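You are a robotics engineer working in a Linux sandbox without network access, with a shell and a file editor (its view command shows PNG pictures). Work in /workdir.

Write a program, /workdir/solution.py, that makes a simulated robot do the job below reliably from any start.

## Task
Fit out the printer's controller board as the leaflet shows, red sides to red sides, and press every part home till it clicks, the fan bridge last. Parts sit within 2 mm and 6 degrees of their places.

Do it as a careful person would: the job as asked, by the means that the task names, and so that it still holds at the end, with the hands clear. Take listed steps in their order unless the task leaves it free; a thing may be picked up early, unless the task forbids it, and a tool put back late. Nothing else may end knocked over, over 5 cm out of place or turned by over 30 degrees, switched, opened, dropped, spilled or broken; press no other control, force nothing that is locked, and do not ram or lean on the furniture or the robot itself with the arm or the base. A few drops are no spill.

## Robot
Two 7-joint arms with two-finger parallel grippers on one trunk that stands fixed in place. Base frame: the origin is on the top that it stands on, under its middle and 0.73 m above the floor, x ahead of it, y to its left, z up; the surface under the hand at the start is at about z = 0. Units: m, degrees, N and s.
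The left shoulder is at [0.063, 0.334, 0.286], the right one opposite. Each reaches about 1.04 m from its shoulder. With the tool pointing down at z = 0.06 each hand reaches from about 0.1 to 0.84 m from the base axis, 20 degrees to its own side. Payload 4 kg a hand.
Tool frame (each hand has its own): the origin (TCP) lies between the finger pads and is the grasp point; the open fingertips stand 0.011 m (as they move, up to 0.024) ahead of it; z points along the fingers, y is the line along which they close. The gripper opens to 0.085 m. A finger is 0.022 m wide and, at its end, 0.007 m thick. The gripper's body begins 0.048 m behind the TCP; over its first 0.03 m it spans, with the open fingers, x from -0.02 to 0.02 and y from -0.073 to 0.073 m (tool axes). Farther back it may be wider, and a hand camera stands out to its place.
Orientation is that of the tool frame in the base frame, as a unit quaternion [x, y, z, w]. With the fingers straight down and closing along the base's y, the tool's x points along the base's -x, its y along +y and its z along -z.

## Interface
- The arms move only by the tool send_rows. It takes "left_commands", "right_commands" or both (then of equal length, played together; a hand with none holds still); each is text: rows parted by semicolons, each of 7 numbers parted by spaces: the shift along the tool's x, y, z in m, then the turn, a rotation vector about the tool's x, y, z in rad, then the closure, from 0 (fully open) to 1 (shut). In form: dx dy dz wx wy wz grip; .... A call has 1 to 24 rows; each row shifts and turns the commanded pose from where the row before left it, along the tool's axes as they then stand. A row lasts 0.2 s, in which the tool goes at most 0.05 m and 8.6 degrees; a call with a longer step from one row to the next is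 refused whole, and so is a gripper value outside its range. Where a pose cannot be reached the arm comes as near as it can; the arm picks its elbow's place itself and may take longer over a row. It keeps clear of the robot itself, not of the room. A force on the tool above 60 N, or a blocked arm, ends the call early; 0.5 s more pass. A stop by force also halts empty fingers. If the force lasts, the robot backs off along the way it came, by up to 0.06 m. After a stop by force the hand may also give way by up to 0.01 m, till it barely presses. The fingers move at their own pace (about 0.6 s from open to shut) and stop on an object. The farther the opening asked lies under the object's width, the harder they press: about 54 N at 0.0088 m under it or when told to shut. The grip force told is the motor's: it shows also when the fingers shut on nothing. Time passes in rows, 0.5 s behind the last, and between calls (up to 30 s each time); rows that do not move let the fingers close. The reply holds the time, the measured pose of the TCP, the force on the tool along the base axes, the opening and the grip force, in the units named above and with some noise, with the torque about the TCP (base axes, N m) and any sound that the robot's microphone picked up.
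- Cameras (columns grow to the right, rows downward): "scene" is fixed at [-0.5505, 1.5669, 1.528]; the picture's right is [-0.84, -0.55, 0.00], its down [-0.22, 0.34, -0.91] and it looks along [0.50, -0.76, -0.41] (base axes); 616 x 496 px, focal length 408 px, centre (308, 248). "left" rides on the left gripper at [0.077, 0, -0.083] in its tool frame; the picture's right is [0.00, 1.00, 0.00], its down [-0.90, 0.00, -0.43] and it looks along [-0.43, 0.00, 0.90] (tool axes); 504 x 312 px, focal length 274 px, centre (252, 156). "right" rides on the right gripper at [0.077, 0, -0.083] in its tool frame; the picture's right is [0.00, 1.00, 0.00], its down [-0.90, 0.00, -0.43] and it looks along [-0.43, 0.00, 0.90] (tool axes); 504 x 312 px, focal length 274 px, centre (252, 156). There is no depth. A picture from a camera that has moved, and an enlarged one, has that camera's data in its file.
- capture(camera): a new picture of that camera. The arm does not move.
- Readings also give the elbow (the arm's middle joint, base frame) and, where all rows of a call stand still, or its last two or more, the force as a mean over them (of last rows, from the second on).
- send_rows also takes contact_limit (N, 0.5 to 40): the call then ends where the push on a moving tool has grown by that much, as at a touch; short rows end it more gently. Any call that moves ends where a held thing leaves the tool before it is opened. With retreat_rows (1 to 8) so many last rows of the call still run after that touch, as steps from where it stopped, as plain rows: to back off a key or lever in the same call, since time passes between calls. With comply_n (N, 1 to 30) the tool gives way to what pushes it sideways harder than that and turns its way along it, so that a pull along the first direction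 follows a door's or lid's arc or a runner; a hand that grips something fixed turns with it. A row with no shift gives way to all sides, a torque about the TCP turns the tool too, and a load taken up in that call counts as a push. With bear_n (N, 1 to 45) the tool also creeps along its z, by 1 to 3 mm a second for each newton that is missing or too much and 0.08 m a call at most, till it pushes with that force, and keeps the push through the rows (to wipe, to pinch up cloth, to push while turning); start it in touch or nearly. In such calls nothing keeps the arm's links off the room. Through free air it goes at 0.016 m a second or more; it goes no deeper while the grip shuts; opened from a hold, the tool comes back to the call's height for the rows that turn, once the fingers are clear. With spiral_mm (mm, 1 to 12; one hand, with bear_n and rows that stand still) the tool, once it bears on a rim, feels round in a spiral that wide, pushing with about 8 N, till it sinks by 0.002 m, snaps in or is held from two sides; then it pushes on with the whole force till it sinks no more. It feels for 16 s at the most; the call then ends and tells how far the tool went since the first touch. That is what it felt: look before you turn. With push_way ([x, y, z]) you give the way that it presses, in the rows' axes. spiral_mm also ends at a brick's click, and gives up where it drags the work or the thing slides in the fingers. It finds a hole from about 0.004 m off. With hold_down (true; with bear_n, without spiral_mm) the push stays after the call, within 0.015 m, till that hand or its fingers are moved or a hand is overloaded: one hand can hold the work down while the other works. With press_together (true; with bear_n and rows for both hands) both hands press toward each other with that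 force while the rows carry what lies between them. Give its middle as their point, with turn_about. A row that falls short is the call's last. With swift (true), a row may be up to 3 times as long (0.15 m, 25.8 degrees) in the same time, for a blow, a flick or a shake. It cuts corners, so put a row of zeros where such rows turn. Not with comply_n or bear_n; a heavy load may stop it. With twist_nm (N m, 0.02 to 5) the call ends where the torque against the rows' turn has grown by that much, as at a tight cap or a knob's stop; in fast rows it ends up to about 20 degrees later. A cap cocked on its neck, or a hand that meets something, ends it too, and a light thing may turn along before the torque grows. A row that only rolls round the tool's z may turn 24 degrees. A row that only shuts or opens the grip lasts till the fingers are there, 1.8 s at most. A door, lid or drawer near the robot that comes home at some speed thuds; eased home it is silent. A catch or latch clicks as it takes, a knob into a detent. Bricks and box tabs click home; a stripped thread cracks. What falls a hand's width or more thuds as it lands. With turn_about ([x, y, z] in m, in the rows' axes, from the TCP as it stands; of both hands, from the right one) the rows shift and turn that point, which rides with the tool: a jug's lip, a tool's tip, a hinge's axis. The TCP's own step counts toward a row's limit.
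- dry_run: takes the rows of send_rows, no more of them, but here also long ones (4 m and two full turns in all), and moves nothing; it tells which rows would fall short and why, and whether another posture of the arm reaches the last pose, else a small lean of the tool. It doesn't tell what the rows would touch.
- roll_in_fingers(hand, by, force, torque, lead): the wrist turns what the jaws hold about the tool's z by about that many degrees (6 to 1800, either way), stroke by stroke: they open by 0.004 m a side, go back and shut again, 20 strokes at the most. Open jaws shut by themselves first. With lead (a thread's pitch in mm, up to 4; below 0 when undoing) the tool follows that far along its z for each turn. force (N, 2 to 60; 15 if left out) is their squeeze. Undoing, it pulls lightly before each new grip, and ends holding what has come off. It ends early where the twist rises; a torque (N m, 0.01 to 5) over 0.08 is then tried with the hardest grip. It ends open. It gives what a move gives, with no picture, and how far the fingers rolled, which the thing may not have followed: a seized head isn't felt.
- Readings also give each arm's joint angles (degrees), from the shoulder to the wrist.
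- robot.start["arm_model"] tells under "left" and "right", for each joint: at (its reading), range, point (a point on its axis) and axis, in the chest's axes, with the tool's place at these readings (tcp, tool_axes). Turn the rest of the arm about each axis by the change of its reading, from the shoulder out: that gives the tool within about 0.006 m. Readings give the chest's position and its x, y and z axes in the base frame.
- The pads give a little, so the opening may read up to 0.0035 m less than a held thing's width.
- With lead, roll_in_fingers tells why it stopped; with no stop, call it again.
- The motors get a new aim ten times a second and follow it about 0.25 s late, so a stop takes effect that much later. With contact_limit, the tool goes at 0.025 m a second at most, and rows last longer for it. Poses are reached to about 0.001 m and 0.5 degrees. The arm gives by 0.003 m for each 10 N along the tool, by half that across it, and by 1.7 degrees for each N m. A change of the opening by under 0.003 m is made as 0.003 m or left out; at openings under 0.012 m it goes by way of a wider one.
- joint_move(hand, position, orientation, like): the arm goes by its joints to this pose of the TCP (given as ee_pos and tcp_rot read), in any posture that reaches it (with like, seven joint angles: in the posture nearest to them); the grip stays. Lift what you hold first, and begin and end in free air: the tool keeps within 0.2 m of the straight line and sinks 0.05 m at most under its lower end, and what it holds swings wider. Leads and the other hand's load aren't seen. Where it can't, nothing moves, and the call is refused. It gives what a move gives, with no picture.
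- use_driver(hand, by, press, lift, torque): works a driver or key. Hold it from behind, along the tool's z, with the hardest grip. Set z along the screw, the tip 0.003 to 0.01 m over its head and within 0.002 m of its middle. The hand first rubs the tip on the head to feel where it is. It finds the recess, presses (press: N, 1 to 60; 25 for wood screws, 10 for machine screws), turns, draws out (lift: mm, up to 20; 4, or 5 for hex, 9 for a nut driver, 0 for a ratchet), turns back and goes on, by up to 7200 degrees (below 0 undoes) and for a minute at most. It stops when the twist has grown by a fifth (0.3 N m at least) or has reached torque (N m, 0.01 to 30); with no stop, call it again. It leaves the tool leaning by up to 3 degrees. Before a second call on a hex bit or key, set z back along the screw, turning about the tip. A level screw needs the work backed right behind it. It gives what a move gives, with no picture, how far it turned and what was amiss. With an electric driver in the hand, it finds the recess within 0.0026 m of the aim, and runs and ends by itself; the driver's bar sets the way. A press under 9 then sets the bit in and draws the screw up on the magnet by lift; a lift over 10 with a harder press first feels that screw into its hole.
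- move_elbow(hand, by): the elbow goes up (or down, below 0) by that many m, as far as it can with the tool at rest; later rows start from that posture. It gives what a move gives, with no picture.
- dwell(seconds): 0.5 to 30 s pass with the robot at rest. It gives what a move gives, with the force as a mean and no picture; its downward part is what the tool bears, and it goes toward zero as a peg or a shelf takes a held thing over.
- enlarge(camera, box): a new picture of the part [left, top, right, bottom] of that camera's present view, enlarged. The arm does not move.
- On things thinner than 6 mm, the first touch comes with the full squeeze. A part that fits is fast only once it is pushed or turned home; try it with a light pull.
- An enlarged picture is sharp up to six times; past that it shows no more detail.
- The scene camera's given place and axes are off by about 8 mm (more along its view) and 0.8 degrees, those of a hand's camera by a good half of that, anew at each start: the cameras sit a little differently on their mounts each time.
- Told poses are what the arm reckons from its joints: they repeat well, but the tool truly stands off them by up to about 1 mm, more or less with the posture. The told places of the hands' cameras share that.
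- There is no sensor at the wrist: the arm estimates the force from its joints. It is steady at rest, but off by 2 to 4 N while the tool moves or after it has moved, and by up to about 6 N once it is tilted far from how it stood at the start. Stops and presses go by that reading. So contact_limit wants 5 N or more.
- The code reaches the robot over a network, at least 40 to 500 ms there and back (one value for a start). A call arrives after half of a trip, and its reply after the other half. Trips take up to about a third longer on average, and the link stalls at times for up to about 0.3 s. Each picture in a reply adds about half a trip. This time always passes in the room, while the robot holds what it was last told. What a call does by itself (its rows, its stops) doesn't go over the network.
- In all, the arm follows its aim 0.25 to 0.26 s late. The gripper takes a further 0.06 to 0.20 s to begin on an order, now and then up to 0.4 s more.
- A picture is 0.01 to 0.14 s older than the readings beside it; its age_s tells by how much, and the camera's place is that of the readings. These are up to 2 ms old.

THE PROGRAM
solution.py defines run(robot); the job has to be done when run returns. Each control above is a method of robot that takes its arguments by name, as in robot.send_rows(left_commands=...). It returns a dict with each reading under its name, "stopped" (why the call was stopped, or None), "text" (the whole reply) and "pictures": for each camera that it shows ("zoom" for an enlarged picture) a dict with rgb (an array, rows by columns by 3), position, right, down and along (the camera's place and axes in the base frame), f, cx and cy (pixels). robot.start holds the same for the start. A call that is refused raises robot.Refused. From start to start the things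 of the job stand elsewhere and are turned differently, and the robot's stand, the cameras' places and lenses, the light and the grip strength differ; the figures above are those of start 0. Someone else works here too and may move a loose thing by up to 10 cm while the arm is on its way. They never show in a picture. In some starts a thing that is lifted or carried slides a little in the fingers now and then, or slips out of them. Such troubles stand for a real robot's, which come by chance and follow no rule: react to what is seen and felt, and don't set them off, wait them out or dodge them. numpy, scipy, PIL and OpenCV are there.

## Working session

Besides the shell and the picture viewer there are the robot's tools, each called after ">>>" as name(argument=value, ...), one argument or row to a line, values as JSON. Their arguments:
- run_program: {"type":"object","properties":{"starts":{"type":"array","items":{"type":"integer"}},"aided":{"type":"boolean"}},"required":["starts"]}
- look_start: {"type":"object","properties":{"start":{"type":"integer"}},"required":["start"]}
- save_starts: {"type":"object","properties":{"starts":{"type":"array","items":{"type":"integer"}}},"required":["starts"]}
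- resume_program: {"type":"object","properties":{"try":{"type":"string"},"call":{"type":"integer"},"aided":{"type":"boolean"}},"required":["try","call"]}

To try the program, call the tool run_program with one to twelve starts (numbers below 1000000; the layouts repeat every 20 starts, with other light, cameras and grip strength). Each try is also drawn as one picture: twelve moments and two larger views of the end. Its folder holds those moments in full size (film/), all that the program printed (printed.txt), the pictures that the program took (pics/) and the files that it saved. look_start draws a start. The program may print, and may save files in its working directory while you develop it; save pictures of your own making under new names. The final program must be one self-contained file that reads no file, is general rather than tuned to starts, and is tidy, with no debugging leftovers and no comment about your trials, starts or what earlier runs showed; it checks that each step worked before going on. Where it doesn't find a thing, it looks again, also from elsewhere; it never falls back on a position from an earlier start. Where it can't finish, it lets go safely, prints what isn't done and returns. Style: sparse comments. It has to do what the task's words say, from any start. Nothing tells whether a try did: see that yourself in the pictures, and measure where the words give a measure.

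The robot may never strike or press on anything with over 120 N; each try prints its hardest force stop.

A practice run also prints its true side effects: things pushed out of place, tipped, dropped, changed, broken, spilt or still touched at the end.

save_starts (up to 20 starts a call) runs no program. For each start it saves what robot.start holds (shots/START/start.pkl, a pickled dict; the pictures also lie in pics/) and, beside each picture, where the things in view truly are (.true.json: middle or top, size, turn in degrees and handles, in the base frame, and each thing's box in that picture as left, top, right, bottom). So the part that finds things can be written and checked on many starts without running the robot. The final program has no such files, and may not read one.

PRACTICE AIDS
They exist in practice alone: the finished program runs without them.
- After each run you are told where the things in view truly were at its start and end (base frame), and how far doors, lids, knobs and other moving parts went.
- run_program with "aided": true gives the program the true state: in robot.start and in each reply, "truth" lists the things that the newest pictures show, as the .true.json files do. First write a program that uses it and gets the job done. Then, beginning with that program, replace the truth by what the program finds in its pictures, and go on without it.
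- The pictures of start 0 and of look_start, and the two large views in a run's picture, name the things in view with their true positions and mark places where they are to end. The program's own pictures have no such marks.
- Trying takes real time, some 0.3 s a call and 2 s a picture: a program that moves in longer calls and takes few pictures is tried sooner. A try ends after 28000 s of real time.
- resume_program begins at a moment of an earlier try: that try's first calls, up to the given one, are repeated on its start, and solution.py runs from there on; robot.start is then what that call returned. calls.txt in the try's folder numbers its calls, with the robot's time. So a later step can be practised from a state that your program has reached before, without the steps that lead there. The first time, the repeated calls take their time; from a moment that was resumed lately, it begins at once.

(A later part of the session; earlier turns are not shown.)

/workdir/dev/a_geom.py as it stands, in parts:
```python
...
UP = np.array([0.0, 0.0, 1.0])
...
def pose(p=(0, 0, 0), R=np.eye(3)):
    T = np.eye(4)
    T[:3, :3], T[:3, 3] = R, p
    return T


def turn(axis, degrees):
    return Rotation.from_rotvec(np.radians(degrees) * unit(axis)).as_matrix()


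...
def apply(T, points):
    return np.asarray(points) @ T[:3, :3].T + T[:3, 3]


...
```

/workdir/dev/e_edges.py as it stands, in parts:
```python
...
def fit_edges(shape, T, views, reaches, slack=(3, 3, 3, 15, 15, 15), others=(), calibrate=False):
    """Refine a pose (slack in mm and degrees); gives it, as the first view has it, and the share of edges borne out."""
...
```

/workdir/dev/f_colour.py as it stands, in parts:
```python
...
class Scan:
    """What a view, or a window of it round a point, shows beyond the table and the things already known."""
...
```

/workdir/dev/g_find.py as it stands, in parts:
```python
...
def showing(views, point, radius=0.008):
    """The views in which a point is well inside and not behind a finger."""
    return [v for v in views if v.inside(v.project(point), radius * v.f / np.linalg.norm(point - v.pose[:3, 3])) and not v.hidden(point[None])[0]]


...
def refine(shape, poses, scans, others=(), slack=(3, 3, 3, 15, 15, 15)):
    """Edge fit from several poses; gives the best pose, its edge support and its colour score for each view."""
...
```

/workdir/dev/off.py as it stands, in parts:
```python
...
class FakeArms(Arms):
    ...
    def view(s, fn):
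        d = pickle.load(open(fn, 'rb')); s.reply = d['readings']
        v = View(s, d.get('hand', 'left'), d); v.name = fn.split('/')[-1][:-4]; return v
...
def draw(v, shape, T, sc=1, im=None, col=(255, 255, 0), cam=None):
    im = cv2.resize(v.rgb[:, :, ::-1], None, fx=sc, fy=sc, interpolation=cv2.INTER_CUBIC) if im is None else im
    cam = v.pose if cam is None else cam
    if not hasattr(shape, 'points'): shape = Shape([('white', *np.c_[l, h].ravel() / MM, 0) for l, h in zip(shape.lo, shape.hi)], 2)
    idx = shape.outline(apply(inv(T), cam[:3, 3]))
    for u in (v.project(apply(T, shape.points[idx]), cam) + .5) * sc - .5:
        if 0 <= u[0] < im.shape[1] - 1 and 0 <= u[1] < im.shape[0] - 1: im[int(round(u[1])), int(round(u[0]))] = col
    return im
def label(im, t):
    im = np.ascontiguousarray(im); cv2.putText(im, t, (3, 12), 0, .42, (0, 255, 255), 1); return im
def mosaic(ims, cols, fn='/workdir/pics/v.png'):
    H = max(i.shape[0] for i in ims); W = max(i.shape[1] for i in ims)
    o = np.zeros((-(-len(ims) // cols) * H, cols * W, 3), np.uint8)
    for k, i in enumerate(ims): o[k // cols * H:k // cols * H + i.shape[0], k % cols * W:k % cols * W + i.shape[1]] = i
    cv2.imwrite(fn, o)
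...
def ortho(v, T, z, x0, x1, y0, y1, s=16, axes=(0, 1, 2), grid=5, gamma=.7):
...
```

```bash
cd /workdir/dev && cat > /tmp/a.py <<'E'
exec(open('/workdir/dev/off.py').read())
_,CAL=pickle.load(open('/workdir/dev/board.pkl','rb')); GT=pickle.load(open('/workdir/dev/gt.pkl','rb'))
ims=[]
for (s,i),(n,T) in GT.items():
    if n!='plug': continue
    D=f'/workdir/runs/009_start{s}/'; a=FakeArms(D,CAL[s][1]); sh=SHAPES[n]; m=apply(T,sh.middle)
    for pat in (f'*_p{i}.pkl',f'*_c{i}_?.pkl'):
        vs=showing([a.view(f) for f in sorted(glob.glob(D+pat))],m); sc=[Scan(v,[],m) for v in vs]
        print(s,pat,round(T[2,1]),[np.round(refine(sh,[T@pose(R=turn(UP,y))],sc)[1:],2) for y in (0,180)])
    for v in vs: ims.append(label(draw(v,sh,T)[16:296,112:392],str(s)))
mosaic(ims,6)
E
python3 /tmp/a.py
```

```text
0 *_p6.pkl 1 [array([  0.81, 210.91]), array([  0.69, 219.28])]
0 *_c6_?.pkl 1 [array([  0.84, 220.08]), array([  0.64, 220.2 ])]
4 *_p6.pkl 1 [array([  0.82, 221.9 ]), array([  0.72, 217.91])]
4 *_c6_?.pkl 1 [array([  0.86, 235.66]), array([  0.71, 230.05])]
8 *_p6.pkl 1 [array([  0.84, 197.63]), array([  0.69, 200.84])]
8 *_c6_?.pkl 1 [array([  0.77, 209.69]), array([  0.64, 203.33])]
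10 *_p7.pkl 1 [array([  0.76, 189.78]), array([  0.56, 191.49])]
10 *_c7_?.pkl 1 [array([  0.91, 215.35]), array([  0.75, 217.62])]
11 *_p7.pkl 1 [array([  0.81, 218.74]), array([  0.69, 210.38])]
11 *_c7_?.pkl 1 [array([  0.93, 234.11]), array([  0.76, 230.81])]
12 *_p7.pkl 1 [array([  0.72, 214.41]), array([  0.62, 218.83])]
12 *_c7_?.pkl 1 [array([  0.9, 198.5]), array([  0.69, 212.24])]
13 *_p7.pkl 1 [array([  0.86, 205.89]), array([  0.69, 209.84])]
13 *_c7_?.pkl 1 [array([  0.87, 222.03]), array([  0.71, 223.4 ])]
18 *_p6.pkl 1 [array([  0.89, 207.63]), array([  0.73, 217.3 ])]
18 *_c6_?.pkl 1 [array([  0.87, 229.72]), array([  0.72, 223.94])]
```

View /workdir/pics/v.png

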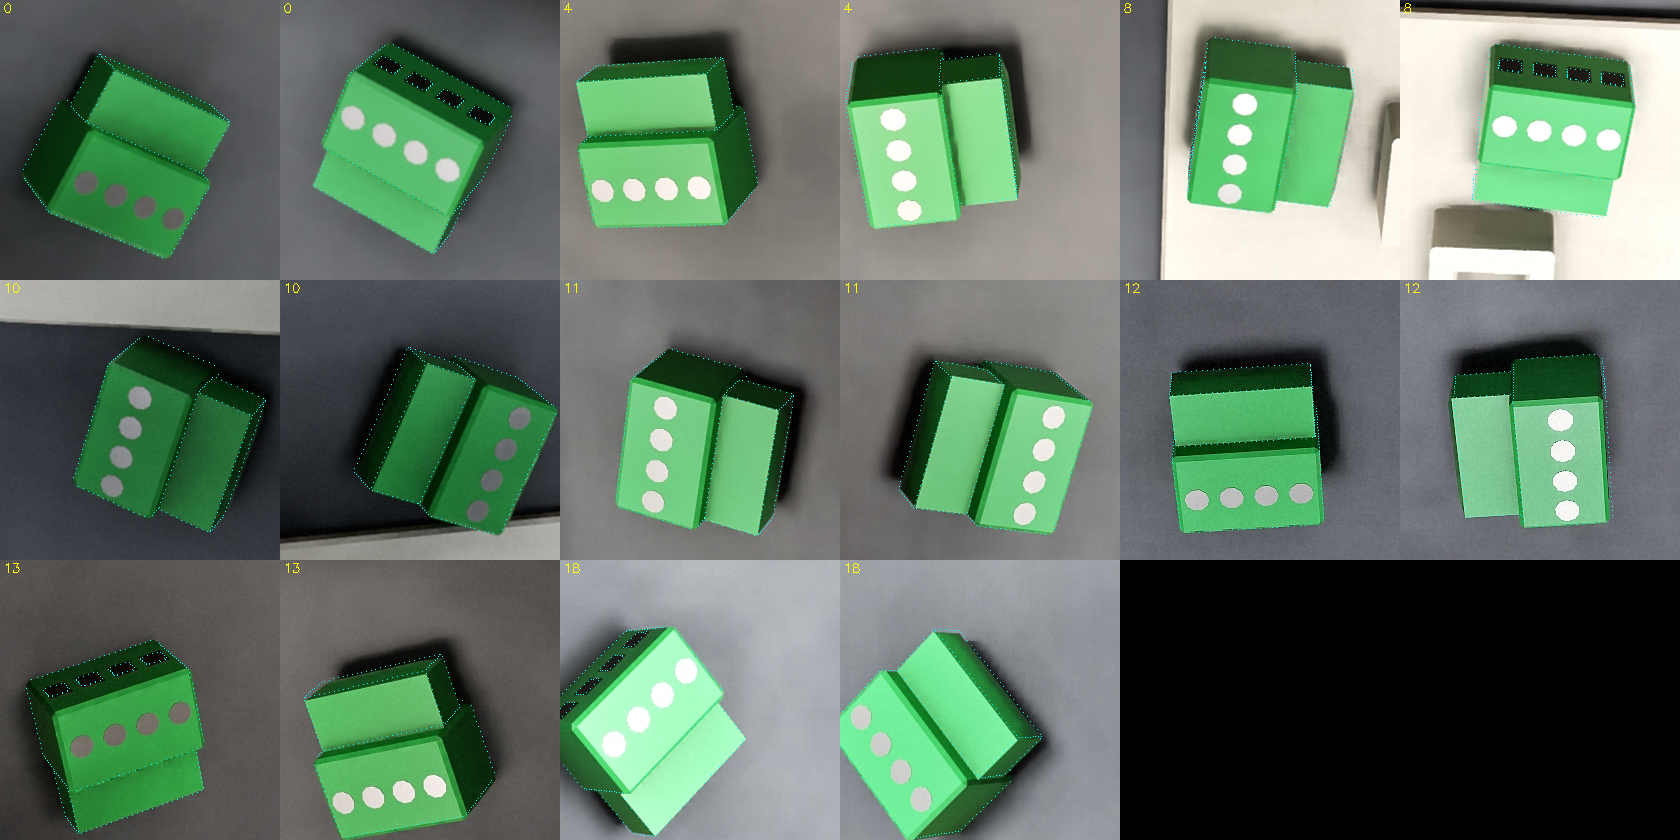

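```bash
cd /workdir/dev && cat > /tmp/a.py <<'E'
exec(open('/workdir/dev/off.py').read())
_,CAL=pickle.load(open('/workdir/dev/board.pkl','rb')); GT=pickle.load(open('/workdir/dev/gt.pkl','rb'))
ims=[]
for (s,i),(n,T) in GT.items():
    if n in('relay','red fuse'): print(s,n,T[2,:3].round(1))
    if n!='plug': continue
    D=f'/workdir/runs/009_start{s}/'; a=FakeArms(D,CAL[s][1]); sh=SHAPES[n]; m=apply(T,sh.middle)
    v=a.view(sorted(glob.glob(D+f'*_c{i}_?.pkl'))[0]); T2,_=fit_edges(sh,T,[v],(.8,.5,.3),(1,1,1,.3,.3,.3))
    ims.append(ortho(v,T2,7.05,-12,12,-1,23,s=16,axes=(0,2,1)))
mosaic(ims,4)
E
python3 /tmp/a.py
```

```text
0 red fuse [ 0. -0. -1.]
0 relay [-0.  1.  0.]
4 red fuse [ 0.  -0.6 -0.8]
4 relay [-0.  1.  0.]
8 red fuse [-0.  1.  0.]
8 relay [-0.  1. -0.]
10 red fuse [0. 1. 0.]
10 relay [0. 1. 0.]
11 red fuse [-0.  -1.   0.1]
11 relay [0. 1. 0.]
12 red fuse [0.  1.  0.1]
12 relay [-0.  1.  0.]
13 red fuse [-0.  -1.   0.1]
13 relay [-0.  1.  0.]
18 red fuse [-0.  -1.   0.1]
18 relay [0. 1. 0.]
```

View /workdir/pics/v.png

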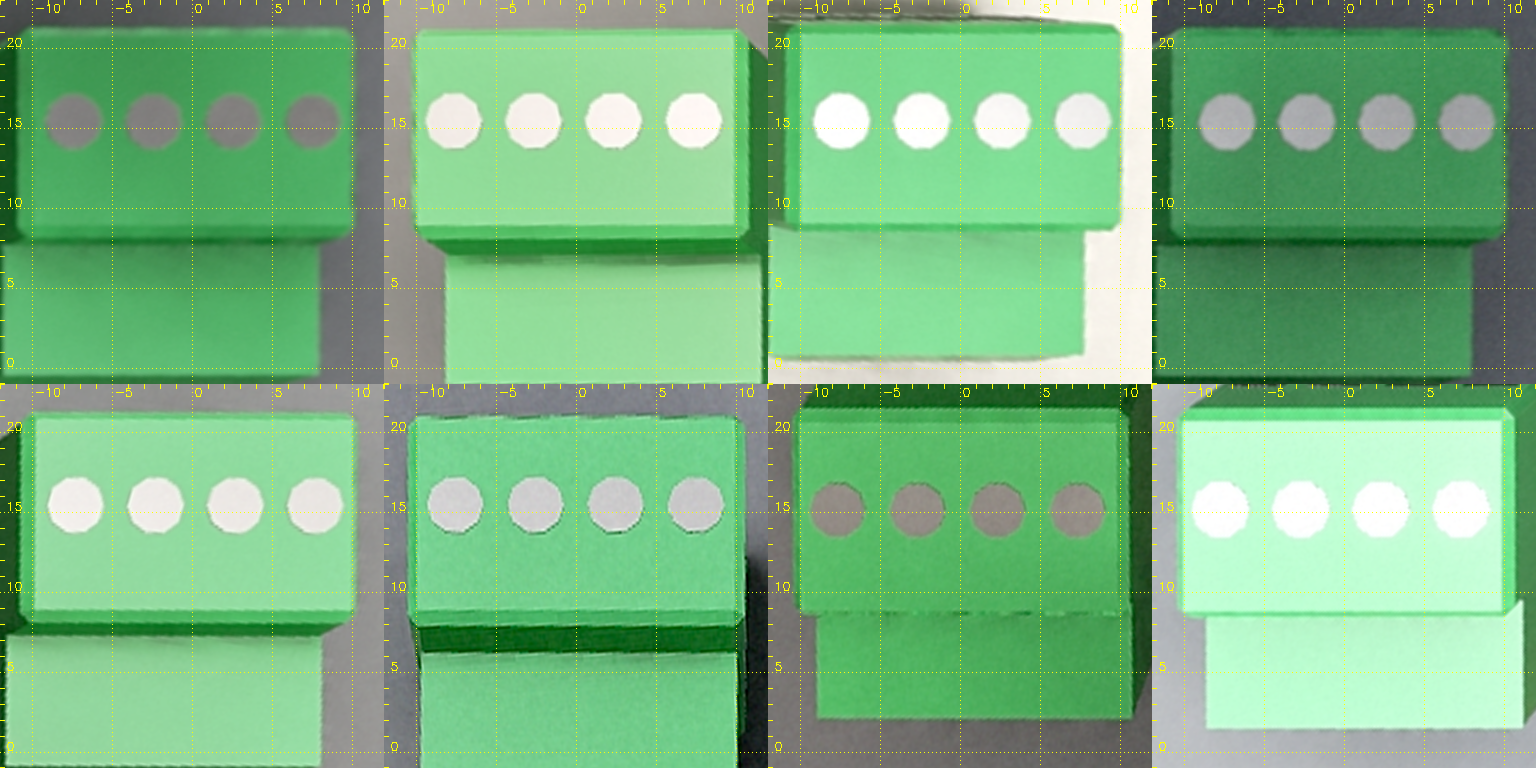

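```bash
cd /workdir/dev && cat > /tmp/a.py <<'E'
exec(open('/workdir/dev/off.py').read())
GT=pickle.load(open('/workdir/dev/gt.pkl','rb'))
for (s,i),(n,T) in GT.items():
    if n not in('relay','plug'): continue
    t=[t for t in pickle.load(open(f'/workdir/runs/009_start{s}/truth.pkl','rb')) if t['id']==i][0]
    print(s,n,t['yaw'],t['size'],np.degrees(np.arctan2(T[1,0],T[0,0])).round(),T[2,:3].round(1))
E
python3 /tmp/a.py; ls ../runs/004_start0 ../runs/003_start0 ../runs/005_start0 | tr '\n' ' '
```

```text
0 relay -91.0 [0.022, 0.016, 0.03] -91.0 [-0.  1.  0.]
0 plug 154.0 [0.021, 0.014, 0.022] 154.0 [ 0.  1. -0.]
4 relay 11.0 [0.022, 0.016, 0.03] 11.0 [-0.  1.  0.]
4 plug 7.0 [0.021, 0.014, 0.022] 7.0 [-0.  1.  0.]
8 relay 9.0 [0.022, 0.016, 0.03] 9.0 [-0.  1. -0.]
8 plug 171.0 [0.021, 0.014, 0.022] 171.0 [-0.  1. -0.]
10 relay 66.0 [0.022, 0.016, 0.03] 66.0 [0. 1. 0.]
10 plug -111.0 [0.021, 0.014, 0.022] -111.0 [ 0.  1. -0.]
11 relay 139.0 [0.022, 0.016, 0.03] 139.0 [0. 1. 0.]
11 plug -13.0 [0.021, 0.014, 0.022] -13.0 [ 0.  1. -0.]
12 relay 161.0 [0.022, 0.016, 0.03] 161.0 [-0.  1.  0.]
12 plug 94.0 [0.021, 0.014, 0.022] 94.0 [-0.  1. -0.]
13 relay -114.0 [0.022, 0.016, 0.03] -114.0 [-0.  1.  0.]
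13 plug 16.0 [0.021, 0.014, 0.022] 16.0 [-0.  1. -0.]
18 relay 60.0 [0.022, 0.016, 0.03] 60.0 [0. 1. 0.]
18 plug 131.0 [0.021, 0.014, 0.022] 131.0 [-0.  1. -0.]
../runs/003_start0: calls.txt film film.png leaf.pkl leaf.png pics printed.txt solution.py top.pkl top.png topz.pkl topz.png topz1.pkl topz1.png topz2.pkl topz2.png  ../runs/004_start0: calls.txt film film.png leaf.pkl leaf.png leaf_00.pkl leaf_00.png leaf_01.pkl leaf_01.png leaf_02.pkl leaf_02.png leaf_03.pkl leaf_03.png leaf_10.pkl leaf_10.png leaf_11.pkl leaf_11.png leaf_12.pkl leaf_12.png leaf_13.pkl leaf_13.png leaf_20.pkl leaf_20.png leaf_21.pkl leaf_21.png leaf_22.pkl leaf_22.png leaf_23.pkl leaf_23.png pics printed.txt solution.py  ../runs/005_start0: b0.pkl b0.png b0_0.pkl b0_0.png b0_1.pkl b0_1.png b0_2.pkl b0_2.png b0_3.pkl b0_3.png b0_4.pkl b0_4.png b0_5.pkl b0_5.png b0_z.pkl b0_z.png b2.pkl b2.png b2_0.pkl b2_0.png b2_1.pkl b2_1.png b2_2.pkl b2_2.png b2_3.pkl b2_3.png b2_4.pkl b2_4.png b2_5.pkl b2_5.png b2_z.pkl b2_z.png b4.pkl b4.png b4_0.pkl b4_0.png b4_1.pkl b4_1.png b4_2.pkl b4_2.png b4_3.pkl b4_3.png b4_4.pkl b4_4.png b4_5.pkl b4_5.png b4_z.pkl b4_z.png b5.pkl b5.png b5_0.pkl b5_0.png b5_1.pkl b5_1.png b5_2.pkl b5_2.png b5_3.pkl b5_3.png b5_4.pkl b5_4.png b5_5.pkl b5_5.png b5_z.pkl b5_z.png bridge0_z.pkl bridge0_z.png bridge1_z.pkl bridge1_z.png bridge2_z.pkl bridge2_z.png bridge3_z.pkl bridge3_z.png calls.txt drv0.pkl drv0.png drv0_z.pkl drv0_z.png drv2.pkl drv2.png drv2_z.pkl drv2_z.png drv3.pkl drv3.png drv3_z.pkl drv3_z.png film film.png fuse0.pkl fuse0.png fuse0_z.pkl fuse0_z.png fuse2.pkl fuse2.png fuse2_z.pkl fuse2_z.png fuse4.pkl fuse4.png fuse4_z.pkl fuse4_z.png pics plug0.pkl plug0.png plug0_z.pkl plug0_z.png plug1.pkl plug1.png plug1_z.pkl plug1_z.png plug2.pkl plug2.png plug2_z.pkl plug2_z.png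 plug4.pkl plug4.png plug4_z.pkl plug4_z.png printed.txt relay0.pkl relay0.png relay0_z.pkl relay0_z.png relay1.pkl relay1.png relay1_z.pkl relay1_z.png relay2.pkl relay2.png relay2_z.pkl relay2_z.png relay3.pkl relay3.png relay3_z.pkl relay3_z.png rfuse0_z.pkl rfuse0_z.png rfuse1_z.pkl rfuse1_z.png rfuse2_z.pkl rfuse2_z.png rfuse3_z.pkl rfuse3_z.png solution.py stick0.pkl stick0.png stick0_z.pkl stick0_z.png stick2.pkl stick2.png stick2_z.pkl stick2_z.png stick3.pkl stick3.png stick3_z.pkl stick3_z.png 
```

```bash
cd /workdir/dev && cat > /tmp/a.py <<'E'
import cv2,numpy as np
im=np.vstack([np.hstack([cv2.imread(f'/workdir/runs/004_start0/leaf_{i}{j}.png') for j in range(4)]) for i in range(3)])
cv2.imwrite('/workdir/pics/v.png',im); print(im.shape)
E
python3 /tmp/a.py
```

```text
(936, 2016, 3)
```

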